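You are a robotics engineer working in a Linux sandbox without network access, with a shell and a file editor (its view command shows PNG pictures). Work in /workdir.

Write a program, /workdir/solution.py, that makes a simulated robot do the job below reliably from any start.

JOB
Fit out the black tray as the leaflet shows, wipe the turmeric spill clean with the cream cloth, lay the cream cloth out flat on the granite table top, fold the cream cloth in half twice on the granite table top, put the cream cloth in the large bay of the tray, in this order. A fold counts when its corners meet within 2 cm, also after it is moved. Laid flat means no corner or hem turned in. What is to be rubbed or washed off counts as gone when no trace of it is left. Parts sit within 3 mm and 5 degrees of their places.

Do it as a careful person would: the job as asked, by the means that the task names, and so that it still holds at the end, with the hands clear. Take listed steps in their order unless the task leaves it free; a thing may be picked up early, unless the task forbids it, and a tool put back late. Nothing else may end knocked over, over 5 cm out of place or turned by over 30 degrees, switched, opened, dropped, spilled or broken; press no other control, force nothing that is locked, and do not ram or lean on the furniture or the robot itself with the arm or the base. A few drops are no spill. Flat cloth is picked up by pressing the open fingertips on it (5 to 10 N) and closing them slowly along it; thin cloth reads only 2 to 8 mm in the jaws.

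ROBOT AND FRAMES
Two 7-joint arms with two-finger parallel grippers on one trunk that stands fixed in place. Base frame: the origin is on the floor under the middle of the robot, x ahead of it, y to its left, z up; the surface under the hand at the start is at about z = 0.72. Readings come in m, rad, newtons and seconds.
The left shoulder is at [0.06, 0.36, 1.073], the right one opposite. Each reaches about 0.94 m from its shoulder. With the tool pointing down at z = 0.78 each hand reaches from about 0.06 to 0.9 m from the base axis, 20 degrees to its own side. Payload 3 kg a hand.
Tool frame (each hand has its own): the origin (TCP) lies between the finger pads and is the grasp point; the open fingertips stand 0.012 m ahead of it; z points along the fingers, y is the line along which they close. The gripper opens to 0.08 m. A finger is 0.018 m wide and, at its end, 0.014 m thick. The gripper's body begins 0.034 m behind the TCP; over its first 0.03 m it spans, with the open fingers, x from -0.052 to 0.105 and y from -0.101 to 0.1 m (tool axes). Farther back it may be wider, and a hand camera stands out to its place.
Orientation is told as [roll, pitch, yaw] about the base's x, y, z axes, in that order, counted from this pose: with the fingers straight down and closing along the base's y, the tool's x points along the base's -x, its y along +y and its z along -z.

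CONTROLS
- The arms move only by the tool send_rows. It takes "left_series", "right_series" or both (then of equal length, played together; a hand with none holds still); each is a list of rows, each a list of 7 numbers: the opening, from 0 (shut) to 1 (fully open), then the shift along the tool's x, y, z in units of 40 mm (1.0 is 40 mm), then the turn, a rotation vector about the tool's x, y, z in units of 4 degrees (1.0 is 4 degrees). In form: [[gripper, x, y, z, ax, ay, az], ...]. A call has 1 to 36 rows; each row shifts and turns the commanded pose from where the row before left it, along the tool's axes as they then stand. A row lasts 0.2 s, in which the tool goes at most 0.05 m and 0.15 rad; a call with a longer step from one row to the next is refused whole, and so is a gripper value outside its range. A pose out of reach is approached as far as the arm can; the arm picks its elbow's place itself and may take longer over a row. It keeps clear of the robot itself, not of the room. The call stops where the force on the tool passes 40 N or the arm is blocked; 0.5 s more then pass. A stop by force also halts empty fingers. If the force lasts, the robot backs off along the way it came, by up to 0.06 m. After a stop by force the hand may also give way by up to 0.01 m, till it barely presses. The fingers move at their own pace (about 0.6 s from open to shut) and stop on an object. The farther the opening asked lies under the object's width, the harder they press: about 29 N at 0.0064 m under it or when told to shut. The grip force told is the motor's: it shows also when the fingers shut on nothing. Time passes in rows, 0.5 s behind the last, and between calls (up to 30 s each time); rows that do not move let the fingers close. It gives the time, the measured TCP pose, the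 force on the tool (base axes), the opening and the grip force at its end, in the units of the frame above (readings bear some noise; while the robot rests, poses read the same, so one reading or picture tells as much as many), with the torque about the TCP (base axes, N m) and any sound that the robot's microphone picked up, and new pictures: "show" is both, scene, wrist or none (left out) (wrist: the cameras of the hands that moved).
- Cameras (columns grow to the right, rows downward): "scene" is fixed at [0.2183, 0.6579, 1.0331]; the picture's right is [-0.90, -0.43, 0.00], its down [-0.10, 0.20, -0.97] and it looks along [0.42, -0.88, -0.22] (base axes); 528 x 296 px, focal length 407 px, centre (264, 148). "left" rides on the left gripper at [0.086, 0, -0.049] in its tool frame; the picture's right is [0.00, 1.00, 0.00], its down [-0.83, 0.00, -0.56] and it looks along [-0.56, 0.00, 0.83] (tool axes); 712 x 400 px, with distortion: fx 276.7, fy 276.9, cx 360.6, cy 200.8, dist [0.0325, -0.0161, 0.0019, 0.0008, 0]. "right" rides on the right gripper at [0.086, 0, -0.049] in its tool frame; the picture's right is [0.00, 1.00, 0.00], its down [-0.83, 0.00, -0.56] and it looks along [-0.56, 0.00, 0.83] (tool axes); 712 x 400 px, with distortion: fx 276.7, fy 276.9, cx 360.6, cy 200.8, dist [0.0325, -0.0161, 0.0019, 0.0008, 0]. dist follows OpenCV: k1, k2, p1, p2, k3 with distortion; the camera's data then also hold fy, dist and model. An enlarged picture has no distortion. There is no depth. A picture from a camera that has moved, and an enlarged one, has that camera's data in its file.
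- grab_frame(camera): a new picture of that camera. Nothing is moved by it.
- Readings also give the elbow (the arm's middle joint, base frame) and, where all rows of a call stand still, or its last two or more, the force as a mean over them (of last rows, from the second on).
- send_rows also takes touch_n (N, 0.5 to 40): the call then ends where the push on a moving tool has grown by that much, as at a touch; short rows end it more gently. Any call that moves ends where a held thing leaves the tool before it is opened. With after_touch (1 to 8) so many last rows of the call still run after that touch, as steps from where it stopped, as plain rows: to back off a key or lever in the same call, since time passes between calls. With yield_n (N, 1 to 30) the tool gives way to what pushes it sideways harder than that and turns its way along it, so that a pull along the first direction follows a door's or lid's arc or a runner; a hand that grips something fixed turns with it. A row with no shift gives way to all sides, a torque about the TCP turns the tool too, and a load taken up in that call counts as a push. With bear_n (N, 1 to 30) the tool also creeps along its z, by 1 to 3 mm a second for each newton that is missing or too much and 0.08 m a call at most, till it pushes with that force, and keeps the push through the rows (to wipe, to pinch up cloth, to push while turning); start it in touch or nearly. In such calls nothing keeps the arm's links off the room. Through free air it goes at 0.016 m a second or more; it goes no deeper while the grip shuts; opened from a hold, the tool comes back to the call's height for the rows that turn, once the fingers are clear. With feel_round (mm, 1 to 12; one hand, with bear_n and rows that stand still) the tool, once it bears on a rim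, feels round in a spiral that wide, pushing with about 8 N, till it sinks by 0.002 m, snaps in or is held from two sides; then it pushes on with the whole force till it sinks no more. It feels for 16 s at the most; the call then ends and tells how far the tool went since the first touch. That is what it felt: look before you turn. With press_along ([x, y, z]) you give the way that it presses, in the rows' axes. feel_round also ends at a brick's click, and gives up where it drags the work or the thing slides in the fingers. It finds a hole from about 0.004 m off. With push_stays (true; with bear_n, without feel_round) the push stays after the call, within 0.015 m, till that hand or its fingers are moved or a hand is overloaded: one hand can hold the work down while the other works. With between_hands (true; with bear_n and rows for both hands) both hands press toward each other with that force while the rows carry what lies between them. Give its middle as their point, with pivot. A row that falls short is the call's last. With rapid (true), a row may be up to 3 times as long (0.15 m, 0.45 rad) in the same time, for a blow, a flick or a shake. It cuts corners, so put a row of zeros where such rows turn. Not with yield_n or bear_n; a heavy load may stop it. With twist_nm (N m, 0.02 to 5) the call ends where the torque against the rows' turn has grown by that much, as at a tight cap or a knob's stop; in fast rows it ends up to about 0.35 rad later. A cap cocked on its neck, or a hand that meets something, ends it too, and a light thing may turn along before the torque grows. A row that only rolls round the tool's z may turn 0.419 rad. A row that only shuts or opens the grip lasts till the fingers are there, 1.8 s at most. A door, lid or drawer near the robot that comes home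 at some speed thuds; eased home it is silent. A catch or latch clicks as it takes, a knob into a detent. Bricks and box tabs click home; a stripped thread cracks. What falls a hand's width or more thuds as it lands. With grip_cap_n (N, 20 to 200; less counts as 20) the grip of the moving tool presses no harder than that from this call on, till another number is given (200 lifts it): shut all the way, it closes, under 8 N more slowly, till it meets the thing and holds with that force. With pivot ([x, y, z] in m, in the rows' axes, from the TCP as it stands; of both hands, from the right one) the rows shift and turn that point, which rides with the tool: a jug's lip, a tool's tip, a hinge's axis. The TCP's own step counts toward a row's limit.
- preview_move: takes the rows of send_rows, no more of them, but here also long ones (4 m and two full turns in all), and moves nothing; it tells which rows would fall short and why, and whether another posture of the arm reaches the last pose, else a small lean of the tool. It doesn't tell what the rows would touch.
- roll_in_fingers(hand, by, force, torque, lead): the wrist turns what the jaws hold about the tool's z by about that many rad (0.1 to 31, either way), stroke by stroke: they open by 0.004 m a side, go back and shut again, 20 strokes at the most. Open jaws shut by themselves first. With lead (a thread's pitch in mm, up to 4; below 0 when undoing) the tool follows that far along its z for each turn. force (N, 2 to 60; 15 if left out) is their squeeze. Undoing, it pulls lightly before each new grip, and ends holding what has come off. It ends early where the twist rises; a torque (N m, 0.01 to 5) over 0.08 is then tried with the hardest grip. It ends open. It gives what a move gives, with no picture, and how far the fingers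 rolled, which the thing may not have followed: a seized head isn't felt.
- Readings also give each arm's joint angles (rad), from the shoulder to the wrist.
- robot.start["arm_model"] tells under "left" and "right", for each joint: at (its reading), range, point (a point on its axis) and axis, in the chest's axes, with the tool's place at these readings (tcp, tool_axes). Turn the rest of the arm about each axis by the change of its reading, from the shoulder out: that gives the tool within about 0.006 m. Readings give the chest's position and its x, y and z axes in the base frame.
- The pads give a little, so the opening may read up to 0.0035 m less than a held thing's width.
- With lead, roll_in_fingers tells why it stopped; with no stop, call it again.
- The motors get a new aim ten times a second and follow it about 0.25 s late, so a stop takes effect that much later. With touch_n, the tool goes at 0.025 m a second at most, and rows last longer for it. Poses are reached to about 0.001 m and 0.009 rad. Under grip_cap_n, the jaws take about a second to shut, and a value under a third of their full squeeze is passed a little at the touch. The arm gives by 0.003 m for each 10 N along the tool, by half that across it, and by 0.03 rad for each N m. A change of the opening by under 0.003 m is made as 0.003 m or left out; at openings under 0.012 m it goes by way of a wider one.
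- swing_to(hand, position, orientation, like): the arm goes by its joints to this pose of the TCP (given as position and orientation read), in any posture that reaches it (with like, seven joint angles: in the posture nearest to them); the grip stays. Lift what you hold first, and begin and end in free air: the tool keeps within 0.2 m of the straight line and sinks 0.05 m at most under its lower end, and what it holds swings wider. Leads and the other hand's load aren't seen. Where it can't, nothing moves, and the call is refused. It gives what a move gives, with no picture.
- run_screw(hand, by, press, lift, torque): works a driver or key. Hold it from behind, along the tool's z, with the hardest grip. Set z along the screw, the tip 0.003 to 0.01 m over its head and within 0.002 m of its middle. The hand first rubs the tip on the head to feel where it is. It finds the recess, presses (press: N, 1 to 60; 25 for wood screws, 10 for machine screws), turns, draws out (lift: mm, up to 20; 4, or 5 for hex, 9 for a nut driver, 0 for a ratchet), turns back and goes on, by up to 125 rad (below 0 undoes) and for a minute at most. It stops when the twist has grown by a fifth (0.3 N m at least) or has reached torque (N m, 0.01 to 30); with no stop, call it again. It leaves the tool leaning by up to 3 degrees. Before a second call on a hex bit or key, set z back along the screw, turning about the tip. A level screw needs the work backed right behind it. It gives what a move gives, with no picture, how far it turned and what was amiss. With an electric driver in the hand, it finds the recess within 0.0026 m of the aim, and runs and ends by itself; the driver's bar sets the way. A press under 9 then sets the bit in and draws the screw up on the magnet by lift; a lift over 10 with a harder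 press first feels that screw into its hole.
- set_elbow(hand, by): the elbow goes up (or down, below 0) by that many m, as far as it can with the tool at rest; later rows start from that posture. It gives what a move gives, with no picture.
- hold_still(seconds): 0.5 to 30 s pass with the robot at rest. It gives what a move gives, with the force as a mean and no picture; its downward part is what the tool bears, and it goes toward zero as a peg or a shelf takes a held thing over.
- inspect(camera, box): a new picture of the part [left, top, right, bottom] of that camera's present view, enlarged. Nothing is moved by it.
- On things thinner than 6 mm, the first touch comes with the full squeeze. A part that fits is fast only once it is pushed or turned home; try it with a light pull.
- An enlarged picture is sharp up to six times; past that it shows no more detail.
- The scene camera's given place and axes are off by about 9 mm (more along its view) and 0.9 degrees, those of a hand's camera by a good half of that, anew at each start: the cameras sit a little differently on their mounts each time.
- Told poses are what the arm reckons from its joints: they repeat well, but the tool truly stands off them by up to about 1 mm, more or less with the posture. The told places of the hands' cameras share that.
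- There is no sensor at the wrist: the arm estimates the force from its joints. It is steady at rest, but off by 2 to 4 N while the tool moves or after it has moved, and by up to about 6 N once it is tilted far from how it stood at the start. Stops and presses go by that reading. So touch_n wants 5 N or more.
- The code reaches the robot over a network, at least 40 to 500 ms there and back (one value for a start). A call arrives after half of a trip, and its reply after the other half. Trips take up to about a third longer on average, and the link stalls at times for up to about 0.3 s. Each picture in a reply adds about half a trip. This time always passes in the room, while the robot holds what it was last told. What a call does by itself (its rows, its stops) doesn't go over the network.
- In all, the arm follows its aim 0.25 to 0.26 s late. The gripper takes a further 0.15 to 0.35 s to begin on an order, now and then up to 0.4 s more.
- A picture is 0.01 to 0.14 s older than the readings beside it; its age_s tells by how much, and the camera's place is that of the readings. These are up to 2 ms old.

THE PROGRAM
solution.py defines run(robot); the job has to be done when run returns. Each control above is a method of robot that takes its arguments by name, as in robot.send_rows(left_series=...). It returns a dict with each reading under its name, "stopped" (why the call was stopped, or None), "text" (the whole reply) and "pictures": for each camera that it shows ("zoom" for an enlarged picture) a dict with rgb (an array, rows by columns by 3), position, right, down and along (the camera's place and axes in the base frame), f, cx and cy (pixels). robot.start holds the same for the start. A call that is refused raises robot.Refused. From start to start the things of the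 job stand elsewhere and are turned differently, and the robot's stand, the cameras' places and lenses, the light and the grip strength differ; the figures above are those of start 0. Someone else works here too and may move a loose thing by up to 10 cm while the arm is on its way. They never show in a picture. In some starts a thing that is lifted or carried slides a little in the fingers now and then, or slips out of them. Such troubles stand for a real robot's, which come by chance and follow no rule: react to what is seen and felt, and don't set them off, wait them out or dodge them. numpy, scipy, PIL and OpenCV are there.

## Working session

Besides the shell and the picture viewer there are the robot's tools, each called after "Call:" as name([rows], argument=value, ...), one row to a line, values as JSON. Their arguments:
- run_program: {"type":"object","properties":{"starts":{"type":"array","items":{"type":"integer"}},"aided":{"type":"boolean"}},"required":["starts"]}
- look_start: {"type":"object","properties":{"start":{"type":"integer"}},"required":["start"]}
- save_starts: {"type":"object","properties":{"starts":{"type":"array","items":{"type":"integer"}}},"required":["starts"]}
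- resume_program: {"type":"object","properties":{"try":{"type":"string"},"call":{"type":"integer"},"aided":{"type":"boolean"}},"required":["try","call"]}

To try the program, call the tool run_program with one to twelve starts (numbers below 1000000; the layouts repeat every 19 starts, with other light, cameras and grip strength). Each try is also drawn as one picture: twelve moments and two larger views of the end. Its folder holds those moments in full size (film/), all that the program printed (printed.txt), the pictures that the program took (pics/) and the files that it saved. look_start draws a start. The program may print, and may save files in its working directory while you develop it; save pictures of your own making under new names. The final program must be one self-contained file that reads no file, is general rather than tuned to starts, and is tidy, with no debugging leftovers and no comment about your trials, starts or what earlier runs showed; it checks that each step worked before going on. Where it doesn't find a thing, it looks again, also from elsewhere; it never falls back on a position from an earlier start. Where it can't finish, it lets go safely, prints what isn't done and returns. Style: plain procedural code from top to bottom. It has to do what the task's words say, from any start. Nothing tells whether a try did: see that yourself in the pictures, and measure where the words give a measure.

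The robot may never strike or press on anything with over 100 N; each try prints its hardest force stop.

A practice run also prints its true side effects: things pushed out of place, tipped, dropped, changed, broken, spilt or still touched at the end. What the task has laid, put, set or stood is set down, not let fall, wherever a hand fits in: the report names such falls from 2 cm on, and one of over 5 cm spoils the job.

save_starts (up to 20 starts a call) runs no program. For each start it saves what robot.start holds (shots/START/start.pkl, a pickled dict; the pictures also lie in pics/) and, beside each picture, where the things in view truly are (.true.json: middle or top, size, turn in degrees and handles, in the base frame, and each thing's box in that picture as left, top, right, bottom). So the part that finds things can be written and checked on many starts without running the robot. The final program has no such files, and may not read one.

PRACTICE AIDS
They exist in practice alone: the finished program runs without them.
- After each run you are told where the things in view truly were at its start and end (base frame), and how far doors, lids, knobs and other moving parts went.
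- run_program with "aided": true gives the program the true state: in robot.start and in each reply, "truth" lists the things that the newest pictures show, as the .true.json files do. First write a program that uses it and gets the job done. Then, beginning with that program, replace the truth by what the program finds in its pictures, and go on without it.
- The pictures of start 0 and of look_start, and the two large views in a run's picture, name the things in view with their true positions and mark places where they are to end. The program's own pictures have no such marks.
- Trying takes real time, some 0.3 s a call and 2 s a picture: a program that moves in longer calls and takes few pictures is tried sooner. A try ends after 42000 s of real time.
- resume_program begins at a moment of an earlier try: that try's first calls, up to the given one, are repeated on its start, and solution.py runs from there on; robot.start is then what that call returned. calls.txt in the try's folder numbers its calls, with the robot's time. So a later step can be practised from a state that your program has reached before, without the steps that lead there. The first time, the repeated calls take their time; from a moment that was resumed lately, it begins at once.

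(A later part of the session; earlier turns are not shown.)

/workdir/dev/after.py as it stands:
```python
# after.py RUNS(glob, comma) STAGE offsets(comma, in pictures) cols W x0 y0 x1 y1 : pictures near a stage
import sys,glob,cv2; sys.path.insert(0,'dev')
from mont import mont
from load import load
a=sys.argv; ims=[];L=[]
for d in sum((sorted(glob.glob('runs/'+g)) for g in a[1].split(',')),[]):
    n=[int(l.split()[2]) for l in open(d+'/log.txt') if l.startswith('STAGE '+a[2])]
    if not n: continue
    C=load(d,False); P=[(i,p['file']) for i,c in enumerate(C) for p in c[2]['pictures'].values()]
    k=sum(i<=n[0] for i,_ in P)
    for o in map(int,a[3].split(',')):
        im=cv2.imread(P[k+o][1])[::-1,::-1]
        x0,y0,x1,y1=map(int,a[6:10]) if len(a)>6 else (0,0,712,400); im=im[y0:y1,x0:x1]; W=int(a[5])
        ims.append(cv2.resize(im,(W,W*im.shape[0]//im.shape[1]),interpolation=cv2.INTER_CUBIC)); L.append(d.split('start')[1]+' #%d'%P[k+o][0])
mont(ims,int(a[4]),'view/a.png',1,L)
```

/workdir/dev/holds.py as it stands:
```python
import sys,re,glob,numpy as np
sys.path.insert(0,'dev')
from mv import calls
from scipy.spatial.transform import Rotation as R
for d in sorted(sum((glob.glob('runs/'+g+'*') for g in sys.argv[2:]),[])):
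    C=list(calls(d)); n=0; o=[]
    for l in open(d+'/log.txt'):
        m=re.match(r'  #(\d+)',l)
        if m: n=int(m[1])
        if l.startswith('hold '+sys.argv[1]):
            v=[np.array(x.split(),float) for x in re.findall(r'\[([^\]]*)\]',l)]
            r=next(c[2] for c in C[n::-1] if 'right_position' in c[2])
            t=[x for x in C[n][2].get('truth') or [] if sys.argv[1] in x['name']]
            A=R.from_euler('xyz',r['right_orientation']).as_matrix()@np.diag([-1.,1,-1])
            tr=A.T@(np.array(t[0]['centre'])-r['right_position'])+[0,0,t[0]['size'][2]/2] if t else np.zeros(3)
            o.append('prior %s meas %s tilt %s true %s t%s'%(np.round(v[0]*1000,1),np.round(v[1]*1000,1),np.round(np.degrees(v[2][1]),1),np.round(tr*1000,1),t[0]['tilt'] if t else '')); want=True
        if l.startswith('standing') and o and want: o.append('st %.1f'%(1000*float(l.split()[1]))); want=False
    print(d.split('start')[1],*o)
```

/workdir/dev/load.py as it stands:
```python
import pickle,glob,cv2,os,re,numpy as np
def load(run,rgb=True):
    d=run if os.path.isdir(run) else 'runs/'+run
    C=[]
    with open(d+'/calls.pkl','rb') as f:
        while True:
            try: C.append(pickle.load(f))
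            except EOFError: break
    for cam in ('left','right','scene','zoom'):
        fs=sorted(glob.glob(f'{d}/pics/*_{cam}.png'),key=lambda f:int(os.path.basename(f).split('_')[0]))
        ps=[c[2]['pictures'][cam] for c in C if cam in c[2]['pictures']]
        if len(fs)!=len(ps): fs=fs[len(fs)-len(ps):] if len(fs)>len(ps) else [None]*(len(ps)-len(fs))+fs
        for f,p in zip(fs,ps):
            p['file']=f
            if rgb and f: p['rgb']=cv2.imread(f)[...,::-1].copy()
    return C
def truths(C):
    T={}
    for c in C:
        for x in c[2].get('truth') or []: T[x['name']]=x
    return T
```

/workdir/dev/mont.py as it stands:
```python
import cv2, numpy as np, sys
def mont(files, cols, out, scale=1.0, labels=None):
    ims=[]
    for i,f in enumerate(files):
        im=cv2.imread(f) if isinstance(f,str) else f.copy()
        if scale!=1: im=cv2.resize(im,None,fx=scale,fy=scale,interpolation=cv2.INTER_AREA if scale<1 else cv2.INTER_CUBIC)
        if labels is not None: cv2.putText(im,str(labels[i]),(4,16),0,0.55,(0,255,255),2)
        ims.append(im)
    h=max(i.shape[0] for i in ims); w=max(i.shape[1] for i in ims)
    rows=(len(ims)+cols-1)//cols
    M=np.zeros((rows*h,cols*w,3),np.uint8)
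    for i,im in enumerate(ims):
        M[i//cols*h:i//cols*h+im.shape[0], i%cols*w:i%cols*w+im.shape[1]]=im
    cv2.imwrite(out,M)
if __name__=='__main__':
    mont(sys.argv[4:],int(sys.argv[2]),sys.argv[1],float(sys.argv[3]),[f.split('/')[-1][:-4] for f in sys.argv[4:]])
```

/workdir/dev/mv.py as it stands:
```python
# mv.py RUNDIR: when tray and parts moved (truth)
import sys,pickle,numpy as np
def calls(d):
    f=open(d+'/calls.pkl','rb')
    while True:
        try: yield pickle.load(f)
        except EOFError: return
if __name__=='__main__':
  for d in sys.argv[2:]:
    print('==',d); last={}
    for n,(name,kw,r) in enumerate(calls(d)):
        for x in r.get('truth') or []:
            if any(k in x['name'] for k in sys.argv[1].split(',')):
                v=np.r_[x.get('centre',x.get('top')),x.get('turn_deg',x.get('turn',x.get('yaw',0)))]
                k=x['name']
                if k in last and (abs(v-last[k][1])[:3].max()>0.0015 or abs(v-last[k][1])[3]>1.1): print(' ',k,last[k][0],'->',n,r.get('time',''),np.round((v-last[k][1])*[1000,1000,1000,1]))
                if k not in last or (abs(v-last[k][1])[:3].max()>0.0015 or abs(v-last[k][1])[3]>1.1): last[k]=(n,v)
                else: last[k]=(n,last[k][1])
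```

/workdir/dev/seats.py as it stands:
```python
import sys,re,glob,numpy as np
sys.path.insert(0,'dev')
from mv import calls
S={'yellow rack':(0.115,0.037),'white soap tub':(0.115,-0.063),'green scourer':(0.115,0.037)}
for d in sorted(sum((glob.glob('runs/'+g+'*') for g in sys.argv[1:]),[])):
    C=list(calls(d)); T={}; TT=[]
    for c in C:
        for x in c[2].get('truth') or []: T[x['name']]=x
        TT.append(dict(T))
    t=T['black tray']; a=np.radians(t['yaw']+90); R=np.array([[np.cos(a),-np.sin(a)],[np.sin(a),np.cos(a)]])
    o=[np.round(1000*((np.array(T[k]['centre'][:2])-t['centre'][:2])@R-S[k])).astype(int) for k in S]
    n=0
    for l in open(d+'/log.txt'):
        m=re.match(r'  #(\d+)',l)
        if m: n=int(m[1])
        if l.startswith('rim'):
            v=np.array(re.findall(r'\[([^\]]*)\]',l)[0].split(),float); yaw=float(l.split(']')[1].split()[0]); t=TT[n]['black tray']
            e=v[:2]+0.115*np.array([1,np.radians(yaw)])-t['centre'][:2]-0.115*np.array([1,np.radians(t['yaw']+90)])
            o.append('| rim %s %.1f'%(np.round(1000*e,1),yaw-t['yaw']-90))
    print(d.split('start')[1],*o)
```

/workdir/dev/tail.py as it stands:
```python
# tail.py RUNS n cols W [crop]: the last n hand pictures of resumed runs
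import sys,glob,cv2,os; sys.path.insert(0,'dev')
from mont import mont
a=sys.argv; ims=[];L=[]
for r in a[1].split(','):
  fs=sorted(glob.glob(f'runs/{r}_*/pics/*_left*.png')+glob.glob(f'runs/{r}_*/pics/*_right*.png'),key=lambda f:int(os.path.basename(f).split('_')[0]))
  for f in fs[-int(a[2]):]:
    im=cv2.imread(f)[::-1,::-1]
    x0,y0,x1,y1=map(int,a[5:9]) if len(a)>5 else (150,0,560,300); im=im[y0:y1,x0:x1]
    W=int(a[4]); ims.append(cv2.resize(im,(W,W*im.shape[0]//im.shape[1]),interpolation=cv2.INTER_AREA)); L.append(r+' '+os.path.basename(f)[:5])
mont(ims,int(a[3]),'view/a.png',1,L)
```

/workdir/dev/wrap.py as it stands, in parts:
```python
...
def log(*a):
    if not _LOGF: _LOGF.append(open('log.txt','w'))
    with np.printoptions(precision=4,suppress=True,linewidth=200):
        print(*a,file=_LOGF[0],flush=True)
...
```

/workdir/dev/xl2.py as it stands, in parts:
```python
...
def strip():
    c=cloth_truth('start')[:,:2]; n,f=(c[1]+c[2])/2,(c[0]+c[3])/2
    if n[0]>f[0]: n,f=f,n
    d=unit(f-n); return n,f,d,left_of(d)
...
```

Call:
run_program(starts=[399,401,402,404,405,407,409,412,413,414,415,417], aided=true)

```text
start 399: the program ran to its end; ended at 412 s after 207 calls; force stops 0; side effects: none; picture: runs/076_start399/film.png
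truly, at the start (base frame, m): yellow rack middle [0.742, -0.272, 0.734], turned -100.0 degrees; white soap tub middle [0.706, -0.069, 0.742], turned -57.0 degrees; green scourer middle [0.601, -0.287, 0.73], turned 88.0 degrees; cream cloth middle [0.582, 0.195, 0.725], its own corners [[0.594, 0.227, 0.725], [0.382, 0.143, 0.724], [0.515, 0.233, 0.722], [0.785, 0.244, 0.721]], 57% lying open; turmeric spill middle [0.59, -0.15, 0.72], turned -90.0 degrees; granite table top top [0.65, -0.15, 0.72], turned -90.0 degrees; large bay of the tray top [0.602, -0.485, 0.724], turned -90.0 degrees; black tray middle [0.645, -0.485, 0.733], turned -90.0 degrees
truly, at the end (base frame, m): yellow rack middle [0.762, -0.447, 0.738], turned -90.0 degrees; white soap tub middle [0.763, -0.547, 0.746], turned -42.0 degrees; green scourer middle [0.763, -0.446, 0.762], turned 90.0 degrees; cream cloth middle [0.598, -0.48, 0.733], its own corners [[0.539, -0.565, 0.74], [0.537, -0.563, 0.744], [0.542, -0.559, 0.725], [0.541, -0.565, 0.739]], 25% lying open; granite table top top [0.65, -0.15, 0.72], turned -90.0 degrees; large bay of the tray top [0.604, -0.484, 0.724], turned -90.0 degrees; black tray middle [0.647, -0.484, 0.733], turned -90.0 degrees
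The job is done.

start 401: the program ran to its end; ended at 504 s after 259 calls; force stops 0; side effects: none; picture: runs/076_start401/film.png
truly, at the start (base frame, m): yellow rack middle [0.761, 0.063, 0.734], turned 108.0 degrees; white soap tub middle [0.686, 0.175, 0.742], turned -104.0 degrees; green scourer middle [0.632, -0.002, 0.73], turned -79.0 degrees; cream cloth middle [0.642, 0.349, 0.725], its own corners [[0.645, 0.381, 0.724], [0.47, 0.236, 0.724], [0.566, 0.363, 0.722], [0.818, 0.461, 0.721]], 57% lying open; turmeric spill middle [0.59, 0.05, 0.72], turned -90.0 degrees; granite table top top [0.65, 0.05, 0.72], turned -90.0 degrees; large bay of the tray top [0.602, -0.285, 0.724], turned -90.0 degrees; black tray middle [0.645, -0.285, 0.733], turned -90.0 degrees; leaflet middle [0.955, 0.001, 0.853], turned -92.0 degrees
truly, at the end (base frame, m): yellow rack middle [0.761, -0.249, 0.738], turned -90.0 degrees; white soap tub middle [0.761, -0.349, 0.746], turned -27.0 degrees; green scourer middle [0.762, -0.247, 0.762], turned -90.0 degrees; cream cloth middle [0.604, -0.287, 0.732], its own corners [[0.535, -0.363, 0.728], [0.569, -0.374, 0.733], [0.55, -0.355, 0.725], [0.538, -0.362, 0.727]], 26% lying open; granite table top top [0.65, 0.05, 0.72], turned -90.0 degrees; large bay of the tray top [0.602, -0.285, 0.724], turned -90.0 degrees; black tray middle [0.645, -0.285, 0.733], turned -90.0 degrees
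The job is done.

start 402: the program ran to its end; ended at 441 s after 215 calls; force stops 0; side effects: none; picture: runs/076_start402/film.png
truly, at the start (base frame, m): yellow rack middle [0.659, -0.189, 0.734], turned -89.0 degrees; white soap tub middle [0.586, -0.081, 0.742], turned 144.0 degrees; green scourer middle [0.732, -0.041, 0.73], turned -5.0 degrees; cream cloth middle [0.632, 0.264, 0.725], its own corners [[0.646, 0.295, 0.725], [0.431, 0.216, 0.724], [0.567, 0.303, 0.722], [0.836, 0.307, 0.721]], 57% lying open; turmeric spill middle [0.64, -0.05, 0.72], turned -90.0 degrees; granite table top top [0.7, -0.05, 0.72], turned -90.0 degrees; large bay of the tray top [0.653, -0.385, 0.724], turned -90.0 degrees; black tray middle [0.695, -0.385, 0.733], turned -90.0 degrees
truly, at the end (base frame, m): yellow rack middle [0.812, -0.347, 0.738], turned -90.0 degrees; white soap tub middle [0.812, -0.449, 0.746], turned 158.0 degrees; green scourer middle [0.812, -0.347, 0.762], turned 90.0 degrees; cream cloth middle [0.643, -0.381, 0.732], its own corners [[0.592, -0.466, 0.738], [0.585, -0.465, 0.745], [0.59, -0.448, 0.725], [0.58, -0.465, 0.741]], 26% lying open; granite table top top [0.7, -0.05, 0.72], turned -90.0 degrees; large bay of the tray top [0.653, -0.385, 0.724], turned -90.0 degrees; black tray middle [0.696, -0.385, 0.733], turned -90.0 degrees
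The job is done.

start 404: the program ran to its end; ended at 578 s after 267 calls; force stops 0; side effects: none; picture: runs/076_start404/film.png
truly, at the start (base frame, m): yellow rack middle [0.586, -0.119, 0.734], turned 1.0 degrees; white soap tub middle [0.559, 0.0, 0.742], turned -94.0 degrees; green scourer middle [0.778, -0.011, 0.73], turned -40.0 degrees; cream cloth middle [0.642, 0.249, 0.725], its own corners [[0.645, 0.281, 0.724], [0.47, 0.136, 0.724], [0.566, 0.263, 0.722], [0.818, 0.361, 0.721]], 57% lying open; turmeric spill middle [0.59, -0.05, 0.72], turned -90.0 degrees; granite table top top [0.65, -0.05, 0.72], turned -90.0 degrees; large bay of the tray top [0.602, -0.385, 0.724], turned -90.0 degrees; black tray middle [0.645, -0.385, 0.733], turned -90.0 degrees
truly, at the end (base frame, m): yellow rack middle [0.761, -0.348, 0.738], turned 90.0 degrees; white soap tub middle [0.761, -0.448, 0.746], turned -83.0 degrees; green scourer middle [0.762, -0.348, 0.762], turned 90.0 degrees; cream cloth middle [0.597, -0.389, 0.731], its own corners [[0.535, -0.453, 0.725], [0.541, -0.465, 0.732], [0.536, -0.466, 0.733], [0.534, -0.47, 0.738]], 26% lying open; granite table top top [0.65, -0.05, 0.72], turned -90.0 degrees; large bay of the tray top [0.603, -0.385, 0.724], turned -90.0 degrees; black tray middle [0.645, -0.385, 0.733], turned -90.0 degrees
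The job is done.

start 405: the program ran to its end; ended at 514 s after 277 calls; force stops 0; side effects: none; picture: runs/076_start405/film.png
truly, at the start (base frame, m): yellow rack middle [0.657, -0.221, 0.734], turned 53.0 degrees; white soap tub middle [0.827, -0.237, 0.742], turned -45.0 degrees; green scourer middle [0.822, -0.022, 0.73], turned 19.0 degrees; cream cloth middle [0.68, 0.24, 0.725], its own corners [[0.683, 0.274, 0.725], [0.503, 0.134, 0.724], [0.606, 0.258, 0.722], [0.862, 0.343, 0.721]], 57% lying open; turmeric spill middle [0.64, -0.1, 0.72], turned -90.0 degrees; granite table top top [0.7, -0.1, 0.72], turned -90.0 degrees; large bay of the tray top [0.652, -0.435, 0.724], turned -90.0 degrees; black tray middle [0.695, -0.435, 0.733], turned -90.0 degrees
truly, at the end (base frame, m): yellow rack middle [0.812, -0.397, 0.738], turned 90.0 degrees; white soap tub middle [0.813, -0.498, 0.746], turned -8.0 degrees; green scourer middle [0.813, -0.398, 0.762], turned 90.0 degrees; cream cloth middle [0.649, -0.428, 0.733], its own corners [[0.591, -0.513, 0.735], [0.586, -0.512, 0.734], [0.589, -0.51, 0.725], [0.587, -0.512, 0.727]], 25% lying open; granite table top top [0.7, -0.1, 0.72], turned -90.0 degrees; large bay of the tray top [0.655, -0.434, 0.724], turned -90.0 degrees; black tray middle [0.697, -0.434, 0.733], turned -90.0 degrees
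The job is done.

start 407: the program ran to its end; ended at 430 s after 205 calls; force stops 0; side effects: none; picture: runs/076_start407/film.png
truly, at the start (base frame, m): yellow rack middle [0.683, -0.105, 0.734], turned -8.0 degrees; white soap tub middle [0.539, -0.117, 0.742], turned -111.0 degrees; green scourer middle [0.669, 0.026, 0.73], turned -128.0 degrees; cream cloth middle [0.625, 0.265, 0.725], its own corners [[0.62, 0.299, 0.725], [0.47, 0.128, 0.724], [0.548, 0.269, 0.722], [0.784, 0.399, 0.721]], 57% lying open; turmeric spill middle [0.59, -0.05, 0.72], turned -90.0 degrees; granite table top top [0.65, -0.05, 0.72], turned -90.0 degrees; large bay of the tray top [0.602, -0.385, 0.724], turned -90.0 degrees; black tray middle [0.645, -0.385, 0.733], turned -90.0 degrees; leaflet middle [0.932, -0.126, 0.853], turned -92.0 degrees
truly, at the end (base frame, m): yellow rack middle [0.763, -0.348, 0.738], turned 90.0 degrees; white soap tub middle [0.763, -0.448, 0.746], turned -91.0 degrees; green scourer middle [0.764, -0.348, 0.762], turned -90.0 degrees; cream cloth middle [0.588, -0.366, 0.738], its own corners [[0.541, -0.474, 0.725], [0.537, -0.472, 0.725], [0.549, -0.272, 0.75], [0.542, -0.465, 0.725]], 28% lying open; granite table top top [0.65, -0.05, 0.72], turned -90.0 degrees; large bay of the tray top [0.605, -0.384, 0.724], turned -90.0 degrees; black tray middle [0.647, -0.385, 0.733], turned -90.0 degrees
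Stopped, because the cloth would not go into the bay. Not done: put the cloth in the bay.

start 409: the program ran to its end; ended at 435 s after 226 calls; force stops 0; side effects: none; picture: runs/076_start409/film.png
truly, at the start (base frame, m): yellow rack middle [0.644, -0.092, 0.734], turned 133.0 degrees; white soap tub middle [0.616, 0.062, 0.742], turned -44.0 degrees; green scourer middle [0.769, 0.146, 0.73], turned 97.0 degrees; cream cloth middle [0.653, 0.419, 0.725], its own corners [[0.667, 0.45, 0.725], [0.451, 0.378, 0.724], [0.588, 0.46, 0.722], [0.858, 0.458, 0.721]], 57% lying open; turmeric spill middle [0.64, 0.05, 0.72], turned -90.0 degrees; granite table top top [0.7, 0.05, 0.72], turned -90.0 degrees; large bay of the tray top [0.652, -0.285, 0.724], turned -90.0 degrees; black tray middle [0.695, -0.285, 0.733], turned -90.0 degrees
truly, at the end (base frame, m): yellow rack middle [0.812, -0.248, 0.738], turned 90.0 degrees; white soap tub middle [0.812, -0.35, 0.746], turned -29.0 degrees; green scourer middle [0.813, -0.248, 0.762], turned -90.0 degrees; cream cloth middle [0.644, -0.281, 0.731], its own corners [[0.581, -0.376, 0.73], [0.585, -0.373, 0.733], [0.577, -0.329, 0.725], [0.584, -0.368, 0.727]], 27% lying open; granite table top top [0.7, 0.05, 0.72], turned -90.0 degrees; large bay of the tray top [0.654, -0.285, 0.724], turned -90.0 degrees; black tray middle [0.697, -0.285, 0.733], turned -90.0 degrees
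The job is done.

start 412: the program ran to its end; ended at 429 s after 224 calls; force stops 0; side effects: none; picture: runs/076_start412/film.png
truly, at the start (base frame, m): yellow rack middle [0.587, 0.029, 0.734], turned -69.0 degrees; white soap tub middle [0.837, 0.151, 0.742], turned -99.0 degrees; green scourer middle [0.741, -0.135, 0.73], turned -85.0 degrees; cream cloth middle [0.656, 0.339, 0.725], its own corners [[0.664, 0.372, 0.725], [0.464, 0.264, 0.724], [0.585, 0.369, 0.722], [0.852, 0.411, 0.721]], 57% lying open; turmeric spill middle [0.64, 0.0, 0.72], turned -90.0 degrees; granite table top top [0.7, 0.0, 0.72], turned -90.0 degrees; large bay of the tray top [0.652, -0.335, 0.724], turned -90.0 degrees; black tray middle [0.695, -0.335, 0.733], turned -90.0 degrees
truly, at the end (base frame, m): yellow rack middle [0.812, -0.298, 0.738], turned -90.0 degrees; white soap tub middle [0.812, -0.4, 0.746], turned -26.0 degrees; green scourer middle [0.813, -0.298, 0.762], turned -89.0 degrees; cream cloth middle [0.643, -0.328, 0.733], its own corners [[0.591, -0.417, 0.736], [0.585, -0.415, 0.74], [0.589, -0.409, 0.725], [0.584, -0.413, 0.729]], 24% lying open; granite table top top [0.7, 0.0, 0.72], turned -90.0 degrees; large bay of the tray top [0.654, -0.335, 0.724], turned -90.0 degrees; black tray middle [0.697, -0.335, 0.733], turned -90.0 degrees
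The job is done.

start 413: the program ran to its end; ended at 495 s after 247 calls; force stops 0; side effects: none; picture: runs/076_start413/film.png
truly, at the start (base frame, m): yellow rack middle [0.742, -0.099, 0.734], turned -135.0 degrees; white soap tub middle [0.631, 0.007, 0.742], turned 142.0 degrees; green scourer middle [0.697, 0.139, 0.73], turned 46.0 degrees; cream cloth middle [0.621, 0.365, 0.725], its own corners [[0.616, 0.398, 0.725], [0.469, 0.225, 0.724], [0.544, 0.367, 0.722], [0.777, 0.502, 0.721]], 56% lying open; turmeric spill middle [0.59, 0.05, 0.72], turned -90.0 degrees; granite table top top [0.65, 0.05, 0.72], turned -90.0 degrees; large bay of the tray top [0.602, -0.285, 0.724], turned -90.0 degrees; black tray middle [0.645, -0.285, 0.733], turned -90.0 degrees
truly, at the end (base frame, m): yellow rack middle [0.761, -0.249, 0.738], turned -90.0 degrees; white soap tub middle [0.76, -0.349, 0.746], turned 154.0 degrees; green scourer middle [0.759, -0.247, 0.762], turned -90.0 degrees; cream cloth middle [0.595, -0.278, 0.734], its own corners [[0.538, -0.366, 0.725], [0.533, -0.363, 0.734], [0.543, -0.329, 0.725], [0.555, -0.35, 0.725]], 25% lying open; granite table top top [0.65, 0.05, 0.72], turned -90.0 degrees; large bay of the tray top [0.602, -0.285, 0.724], turned -90.0 degrees; black tray middle [0.645, -0.285, 0.733], turned -90.0 degrees
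The job is done.

start 414: the program ran to its end; ended at 527 s after 245 calls; force stops 0; side effects: none; picture: runs/076_start414/film.png
truly, at the start (base frame, m): yellow rack middle [0.791, -0.035, 0.734], turned 85.0 degrees; white soap tub middle [0.738, 0.125, 0.742], turned -113.0 degrees; green scourer middle [0.633, -0.111, 0.73], turned 153.0 degrees; cream cloth middle [0.634, 0.313, 0.725], its own corners [[0.633, 0.348, 0.725], [0.47, 0.189, 0.724], [0.558, 0.323, 0.722], [0.803, 0.436, 0.721]], 57% lying open; turmeric spill middle [0.59, -0.05, 0.72], turned -90.0 degrees; granite table top top [0.65, -0.05, 0.72], turned -90.0 degrees; large bay of the tray top [0.602, -0.385, 0.724], turned -90.0 degrees; black tray middle [0.645, -0.385, 0.733], turned -90.0 degrees
truly, at the end (base frame, m): yellow rack middle [0.762, -0.348, 0.738], turned -90.0 degrees; white soap tub middle [0.762, -0.448, 0.746], turned -53.0 degrees; green scourer middle [0.763, -0.347, 0.762], turned 90.0 degrees; cream cloth middle [0.6, -0.388, 0.734], its own corners [[0.543, -0.473, 0.728], [0.534, -0.471, 0.735], [0.542, -0.448, 0.726], [0.542, -0.465, 0.725]], 25% lying open; granite table top top [0.65, -0.05, 0.72], turned -90.0 degrees; large bay of the tray top [0.604, -0.384, 0.724], turned -90.0 degrees; black tray middle [0.647, -0.384, 0.733], turned -90.0 degrees
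The job is done.

start 415: the program ran to its end; ended at 501 s after 232 calls; force stops 0; side effects: none; picture: runs/076_start415/film.png
truly, at the start (base frame, m): yellow rack middle [0.681, -0.094, 0.734], turned -116.0 degrees; white soap tub middle [0.694, 0.186, 0.742], turned -79.0 degrees; green scourer middle [0.617, 0.11, 0.73], turned 97.0 degrees; cream cloth middle [0.634, 0.366, 0.725], its own corners [[0.636, 0.4, 0.725], [0.462, 0.253, 0.724], [0.559, 0.381, 0.722], [0.812, 0.475, 0.721]], 56% lying open; turmeric spill middle [0.59, 0.05, 0.72], turned -90.0 degrees; granite table top top [0.65, 0.05, 0.72], turned -90.0 degrees; large bay of the tray top [0.602, -0.285, 0.724], turned -90.0 degrees; black tray middle [0.645, -0.285, 0.733], turned -90.0 degrees; leaflet middle [0.94, 0.049, 0.853], turned -90.0 degrees
truly, at the end (base frame, m): yellow rack middle [0.762, -0.248, 0.738], turned -90.0 degrees; white soap tub middle [0.762, -0.348, 0.746], turned -17.0 degrees; green scourer middle [0.763, -0.248, 0.762], turned 90.0 degrees; cream cloth middle [0.594, -0.282, 0.732], its own corners [[0.532, -0.363, 0.753], [0.531, -0.358, 0.754], [0.542, -0.366, 0.725], [0.532, -0.366, 0.729]], 25% lying open; granite table top top [0.65, 0.05, 0.72], turned -90.0 degrees; large bay of the tray top [0.604, -0.285, 0.724], turned -90.0 degrees; black tray middle [0.646, -0.285, 0.733], turned -90.0 degrees
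The job is done.

start 417: the program ran to its end; ended at 549 s after 274 calls; force stops 0; side effects: none; picture: runs/076_start417/film.png
truly, at the start (base frame, m): yellow rack middle [0.69, -0.14, 0.734], turned -123.0 degrees; white soap tub middle [0.747, 0.043, 0.742], turned -96.0 degrees; green scourer middle [0.813, -0.139, 0.73], turned -1.0 degrees; cream cloth middle [0.659, 0.281, 0.725], its own corners [[0.667, 0.314, 0.725], [0.468, 0.203, 0.724], [0.588, 0.31, 0.722], [0.854, 0.356, 0.721]], 57% lying open; turmeric spill middle [0.64, -0.05, 0.72], turned -90.0 degrees; granite table top top [0.7, -0.05, 0.72], turned -90.0 degrees; large bay of the tray top [0.653, -0.385, 0.724], turned -90.0 degrees; black tray middle [0.695, -0.385, 0.733], turned -90.0 degrees
truly, at the end (base frame, m): yellow rack middle [0.811, -0.348, 0.738], turned -90.0 degrees; white soap tub middle [0.811, -0.449, 0.746], turned -22.0 degrees; green scourer middle [0.812, -0.348, 0.762], turned 91.0 degrees; cream cloth middle [0.644, -0.383, 0.731], its own corners [[0.581, -0.476, 0.757], [0.61, -0.466, 0.763], [0.588, -0.455, 0.725], [0.588, -0.472, 0.726]], 26% lying open; granite table top top [0.7, -0.05, 0.72], turned -90.0 degrees; large bay of the tray top [0.653, -0.385, 0.724], turned -90.0 degrees; black tray middle [0.695, -0.385, 0.733], turned -90.0 degrees
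The job is done.
```

```bash
cd /workdir; cat > dev/k.py <<'EOF'
# k.py RUNGLOB : corner offsets (from c2, the bottom one) at each stage
import sys,re,glob,itertools,numpy as np
def cs(l): return np.array(eval(l[l.index('[['):l.index(']]')+2]))*1000
def gap(c): return round(max(np.linalg.norm(a-b) for a,b in itertools.combinations(c,2)))
def f(v): return ','.join('%d'%round(x) for x in v)
def rel(c): return ' '.join(f(c[i]-c[2]) for i in (3,0,1))+' =%d'%gap(c)
for d in sorted(glob.glob('runs/'+sys.argv[1]+'*')):
    o=[d.split('start')[1]]; n=0; w=''
    for l in open(d+'/log.txt'):
        if l.startswith('VAR'): o.append(l[4:].strip())
        if l.startswith('sheet'): n+=1
        if l.startswith('WIDTH'): w=l.split()[-1]
        if l.startswith('TRUTH flat'): o.append('flat(%d)'%n)
        if l.startswith('TRUTH fold1'):
            c=cs(l); o.append('f1 '+f(c[0]-c[1])+' '+f(c[3]-c[2]))
        if l.startswith('drawn'): o.append('dr %.0f'%(1000*float(l.split()[1])))
        for t in ('fold2','held','in','rel ','stowed','patted'):
            if l.startswith('TRUTH '+t): o.append(t+(' w%.1f '%(1000*float(w)) if t in('held','in') else ' ')+rel(cs(l)))
        if l.startswith(('Runtime','System','Value','Key','Type','Index','Name')): o.append(l.strip()[:60])
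    print(' | '.join(o))
EOF
python3 dev/k.py 076; python3 dev/seats.py 076 | cut -d'|' -f1 | tr '\n' ';'; python3 dev/holds.py tub 076 | sed 's/prior.*st/st/' | tr '\n' ';'; python3 dev/after.py '076*' stowed -4 4 400 130 0 530 280
```

```text
399 | flat(5) | f1 4,1,9 12,-1,21 | dr 4 | fold2 -1,0,2 3,5,3 -2,11,4 =12 | held w8.6 1,-2,10 -5,2,27 -8,6,30 =32 | in w8.0 6,-7,8 1,-9,27 -6,-3,35 =36 | stowed -1,-6,14 -3,-6,15 -5,-4,19 =20
401 | flat(5) | f1 -29,-14,0 -4,1,13 | dr 9 | fold2 -8,2,3 -8,-5,3 28,-4,5 =37 | held w7.4 -4,-16,11 -11,-7,17 17,-4,49 =52 | in w7.0 -7,-18,8 -12,-15,17 16,-18,49 =55 | stowed -12,-7,2 -15,-8,3 19,-19,8 =36
402 | flat(5) | f1 2,4,7 2,3,14 | dr 3 | fold2 -3,2,2 6,-2,2 1,9,4 =12 | held w10.4 1,-4,6 9,2,18 -7,13,34 =37 | in w8.6 4,-11,3 11,-7,21 -5,-7,40 =41 | stowed -10,-17,16 2,-18,13 -5,-17,20 =27
404 | flat(9) | f1 -9,-6,-15 -1,0,-8 | dr 2 | fold2 -3,5,3 0,1,-3 3,5,-1 =8 | held w9.5 -4,-1,4 -6,6,-7 2,2,-2 =13 | in w9.2 -3,-6,3 -5,4,-7 0,1,-2 =14 | stowed -2,-4,5 -1,13,-8 5,1,-1 =21
405 | flat(5) | f1 3,2,9 2,2,14 | dr 3 | fold2 -2,1,1 3,-3,2 -1,4,3 =8 | held w11.5 4,-3,7 6,8,28 -9,22,37 =44 | in w11.0 3,-11,4 5,-7,34 -6,-8,38 =39 | stowed -2,-2,2 2,-3,10 -3,-2,9 =11
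407 | flat(5) | f1 0,2,10 3,1,14 | dr 5 | fold2 -1,1,1 2,1,3 1,7,5 =9 | held w13.4 3,-8,9 -3,-4,16 -14,12,33 =38 | in w12.5 -4,-185,-12 -7,-185,-3 -11,-185,19 =186 | RuntimeError: the cloth would not go into the bay
409 | flat(5) | f1 -13,-7,5 1,8,12 | dr 4 | fold2 -1,9,4 7,4,4 12,6,9 =16 | held w7.4 -5,2,8 -12,2,21 -20,44,19 =52 | in w3.8 14,-32,25 6,-34,39 11,-26,46 =54 | stowed 7,-39,2 4,-47,5 8,-44,8 =47
412 | flat(5) | f1 0,1,5 2,2,12 | dr 3 | fold2 -2,2,1 4,-1,2 3,5,4 =7 | held w12.5 1,-7,12 4,-3,18 -1,25,36 =44 | in w11.4 0,-8,8 4,-6,13 0,-7,31 =32 | stowed -5,-4,4 2,-8,11 -4,-6,15 =17
413 | flat(5) | f1 -3,5,9 3,9,12 | dr 4 | fold2 -1,9,2 7,3,3 9,12,5 =16 | held w5.0 14,-4,-8 -10,7,30 -7,19,33 =51 | in w4.6 19,-7,0 -13,-14,48 -8,-10,51 =58 | stowed 12,-21,0 -5,-37,0 -10,-34,9 =37
414 | flat(5) | f1 -4,0,7 3,7,12 | dr 2 | fold2 -1,7,4 4,-1,5 4,7,10 =13 | held w7.9 3,-16,1 11,-11,18 8,44,23 =64 | in w6.4 1,-16,5 16,6,47 30,49,22 =73 | stowed 0,-17,-1 1,-25,2 -8,-23,9 =26
415 | flat(5) | f1 -1,4,6 -6,12,13 | dr 2 | fold2 -7,11,6 5,0,3 0,13,10 =17 | held w8.2 -1,-6,16 -8,18,39 -3,33,40 =52 | in w7.8 -4,-10,13 -7,4,47 -7,10,46 =48 | stowed -10,0,4 -10,3,28 -11,8,29 =32
417 | flat(7) | f1 -35,-4,2 1,-1,14 | dr 12 | fold2 -3,-1,8 -1,-9,7 30,-6,10 =33 | held w6.6 -1,-7,7 -18,38,31 16,30,35 =54 | in w4.6 4,-17,-5 -14,1,35 27,11,39 =57 | stowed 0,-17,1 -7,-21,32 22,-11,38 =45
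399 [0 0] [1 0] [1 1] ;401 [ 1 -1] [ 1 -1] [2 1] ;402 [1 1] [ 1 -1] [1 1] ;404 [1 0] [1 0] [2 0] ;405 [0 0] [ 1 -1] [ 1 -1] ;407 [1 0] [1 0] [2 0] ;409 [0 0] [ 0 -2] [1 0] ;412 [0 0] [ 0 -2] [1 0] ;413 [ 1 -1] [ 0 -1] [-1  1] ;414 [ 0 -1] [ 0 -1] [1 0] ;415 [1 0] [1 0] [2 0] ;417 [1 0] [ 1 -1] [2 0] ;399 st 0.4;401 st 0.1;402 st -0.3;404 st -0.0;405 st -0.8;407 st -0.2;409 st -0.1;412 st -0.8;413 st 0.2;414 st -0.1;415 st -0.1;417 st -0.3;
```

View /workdir/view/a.png

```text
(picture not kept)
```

```bash
cd /workdir && cat > /tmp/v.py <<'EOF'
import sys,glob,cv2,numpy as np; sys.path.insert(0,'dev')
from mont import mont
from load import load
ims=[];L=[]
for s in (402,409):
    d='runs/076_start%d'%s; C=load(d,False); P=[(i,p['file']) for i,c in enumerate(C) for p in c[2]['pictures'].values()]
    st={l.split()[1]:int(l.split()[2]) for l in open(d+'/log.txt') if l.startswith('STAGE')}
    for stage,o in (('wiped',-1),('stowed',-8),('stowed',-4),('stowed',-1)):
        k=sum(i<=st[stage] for i,_ in P); im=cv2.imread(P[k+o][1])[::-1,::-1].astype(np.float32)
        g=np.median(im.reshape(-1,3)/ (im.reshape(-1,3).mean(1,keepdims=True)+1),0); im/=g; m=im.mean(2,keepdims=True)
        im=np.clip(1.3*(m+4*cv2.GaussianBlur(im-m,(0,0),1.5)),0,255).astype(np.uint8)
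        ims.append(cv2.resize(im,(400,225),interpolation=cv2.INTER_AREA)); L.append('%d #%d'%(s,P[k+o][0]))
mont(ims,4,'view/a.png',1,L)
EOF
python3 /tmp/v.py; grep -h '^stain' runs/076_*/log.txt | awk '$2<100' | cut -c1-100; python3 - <<'EOF'
import sys; sys.path.insert(0,'dev')
from mv import calls
last=None
for n,(a,b,r) in enumerate(calls('runs/076_start409')):
    for x in r.get('truth') or []:
        if 'spill' in x['name'] and x!=last: print(n,x); last=x
EOF
```

```text
stain 0 17010 [-0.06   -0.0466 -0.0236  0.0012  0.0081  0.0152]
stain 0 17074 [-0.0416 -0.0314 -0.0123  0.0073  0.0129  0.0195]
stain 0 16794 [-0.0455 -0.0403 -0.0206 -0.0005  0.0042  0.0075]
stain 0 15695 [-0.0489 -0.0414 -0.0209 -0.0009  0.0052  0.0101]
stain 0 17110 [-0.0426 -0.0376 -0.023   0.0009  0.0058  0.0084]
stain 0 17089 [-0.057  -0.0496 -0.028  -0.0059  0.0005  0.0053]
stain 0 17126 [-0.0396 -0.0304 -0.0156  0.0038  0.0092  0.0127]
stain 0 16816 [-0.0281 -0.023  -0.0104  0.0077  0.0138  0.0186]
stain 0 16683 [-0.0383 -0.033  -0.0169  0.0042  0.0093  0.0131]
stain 0 15694 [-0.0447 -0.0305 -0.0087  0.017   0.0241  0.0285]
stain 0 16853 [-0.0431 -0.0369 -0.0202 -0.0039  0.0003  0.0042]
stain 0 16986 [-0.0371 -0.0308 -0.0123  0.0073  0.0138  0.0186]
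0 {'name': 'turmeric spill', 'centre': [0.64, 0.05, 0.72], 'size': [0.18, 0.15, 0.001], 'yaw': -90.0, 'tilt': 0, 'foot_top_z': [0.72, 0.721]}
```

View /workdir/view/a.png

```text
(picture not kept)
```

```bash
cd /workdir && cat > dev/f1.py <<'EOF'
import sys,glob,re,numpy as np
cs=lambda l: np.array(eval(l[l.index('[['):l.index(']]')+2]))
P=lambda l: [np.array(eval(x)) for x in re.findall(r'[LR] (\[[^\]]*\])',l)]
f=lambda v:','.join('%d'%x for x in np.atleast_1d(np.round(1000*np.array(v))))
for d in sorted(glob.glob('runs/'+sys.argv[1]+'*')):
  L=open(d+'/log.txt').read().split('\n')
  for i in [k for k,l in enumerate(L) if l.startswith('TRUTH flat')]:
    try:
      c=cs(L[i]); o=[int(np.argmax(c[:,:2]@s)) for s in ((1,1),(-1,1),(-1,-1),(1,-1))]; c=c[o]
      j=next(k for k in range(i,len(L)) if L[k].startswith('near'))
      g=P(next(l for l in L[i:] if 'bear_n' in l)); up=P(L[j-3]); cu=cs(L[j-1])[o]; dn=P(L[j+1]); r=cs(next(l for l in L[j:] if 'TRUTH rel1' in l))[o]; e=cs(next(l for l in L[j:] if 'TRUTH fold1' in l))[o]
      var=[l[4:] for l in L[:j] if l.startswith('VAR')]
      print(d[14:],*var[-1:],'o%d'%o[0],f(np.linalg.norm(c-np.roll(c,-1,0),axis=1)),'grip',f((c[0]-g[0])[:2]),f((c[3]-g[1])[:2]),'up',f(cu[0]-up[0]),f(cu[3]-up[1]),'w',*re.findall(r' w0\.00(\d+)',L[j+1]),'rel',f(r[0]-r[1]),f(r[3]-r[2]),'end',f(e[0]-e[1]),f(e[3]-e[2]),'drag',f((e-r)[1:3,0]))
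    except StopIteration: pass
EOF
python3 dev/f1.py 076; python3 dev/f1.py 074 | sed 's/grip.* w /w /'; python3 dev/after.py 076_start401,076_start417,076_start409,076_start405 fold1 -4,-2,0 6 270 150 0 560 330; cp view/a.png view/b.png; python3 dev/tail.py 072 8 8 202 100 0 612 400; python3 -c "
import cv2,numpy as np
a,b=cv2.imread('view/a.png'),cv2.imread('view/b.png'); w=min(a.shape[1],b.shape[1]); cv2.imwrite('view/a.png',np.vstack([b[:,:w],a[:,:w]]))"
```

```text
399 o0 275,347,279,348 grip 16,19 19,-16 up 2,21,-13 3,-17,-13 w 26 26 rel 5,2,12 11,1,21 end 4,1,9 12,-1,21 drag 15,-74
401 o0 277,352,280,349 grip 18,15 19,-18 up -1,4,13 2,-16,-13 w 2 23 rel 72,-11,2 7,1,18 end -29,-14,0 -4,1,13 drag -9,-7
402 o0 277,348,278,350 grip 17,20 17,-16 up 2,19,-13 2,-16,-13 w 25 25 rel 3,5,8 11,4,21 end 2,4,7 2,3,14 drag 0,-3
404 o2 280,345,277,352 grip 20,18 18,-20 up 2,16,-13 2,-1,-13 w 22 26 rel 10,-2,17 20,9,20 end 1,0,8 9,6,15 drag -7,0
405 o0 275,347,278,348 grip 16,19 16,-15 up 2,20,-13 3,-14,-12 w 3 25 rel 5,2,12 9,3,20 end 3,2,9 2,2,14 drag -1,-2
407 o0 276,349,279,350 grip 15,20 17,-16 up 2,21,-13 2,-15,-12 w 3 29 rel 3,1,14 12,2,20 end 0,2,10 3,1,14 drag 0,-2
409 o0 278,349,280,348 grip 14,18 17,-17 up 2,15,-10 2,-11,-13 w 32 29 rel -4,-2,14 7,9,16 end -13,-7,5 1,8,12 drag -3,0
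412 o0 274,351,279,350 grip 14,17 18,-16 up 2,19,-11 3,-17,-13 w 26 26 rel 0,1,5 13,4,21 end 0,1,5 2,2,12 drag 1,-9
413 o0 276,350,280,348 grip 17,18 18,-16 up 2,22,-12 3,-13,-13 w 25 25 rel -1,5,12 9,9,17 end -3,5,9 3,9,12 drag 0,0
414 o0 277,352,279,350 grip 15,17 16,-15 up 4,21,-5 2,-12,-13 w 26 rel 1,1,12 9,7,17 end -4,0,7 3,7,12 drag -2,-1
415 o0 278,351,278,347 grip 17,19 20,-16 up 3,18,-13 3,-15,-13 w 26 24 rel 9,6,14 1,12,18 end -1,4,6 -6,12,13 drag -1,0
417 o0 274,345,280,344 grip 14,15 18,-15 up -1,14,15 2,-15,-13 w 26 23 rel -15,-1,-2 11,0,21 end -35,-4,2 1,-1,14 drag 0,-28
381 o0 275,351,280,351 w 25 24 rel 5,1,13 12,4,20 end 3,2,10 3,4,14 drag 0,0
382 o0 275,350,280,352 w 28 25 rel 1,1,8 12,4,20 end 0,0,7 2,2,12 drag 2,-18
383 o0 275,345,280,348 w 26 24 rel 7,4,13 11,8,20 end 3,2,8 9,5,19 drag 8,-45
384 o0 276,351,279,350 w 25 25 rel 6,1,13 12,5,21 end 4,1,10 2,4,14 drag 0,-10
386 o0 274,351,280,350 w 25 25 rel 3,1,12 13,4,21 end 1,1,9 2,4,15 drag 0,-1
387 o0 274,352,279,351 w 25 25 rel 1,1,7 11,4,19 end 1,2,6 1,4,14 drag -7,1
390 o0 278,349,279,345 w 31 25 rel 13,3,13 18,7,21 end 3,-1,7 4,7,15 drag -24,2
391 o0 277,347,278,351 w 25 25 rel 55,6,3 55,4,3 end 0,5,13 -7,8,18 drag -35,2
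392 o0 277,348,281,347 w 18 29 rel 9,0,3 23,5,19 end 7,0,2 10,6,12 drag 0,0
397 o0 274,346,278,351 w 26 23 rel 1,1,8 12,3,21 end 1,1,7 0,2,14 drag 0,0
398 o0 277,350,281,345 w 3 26 rel 1,-3,9 -3,24,16 end -9,-3,3 -6,24,15 drag -29,-27
9 o0 278,353,280,351 w 27 25 rel 2,0,12 16,4,21 end -2,0,7 17,0,21 drag 15,-77
```

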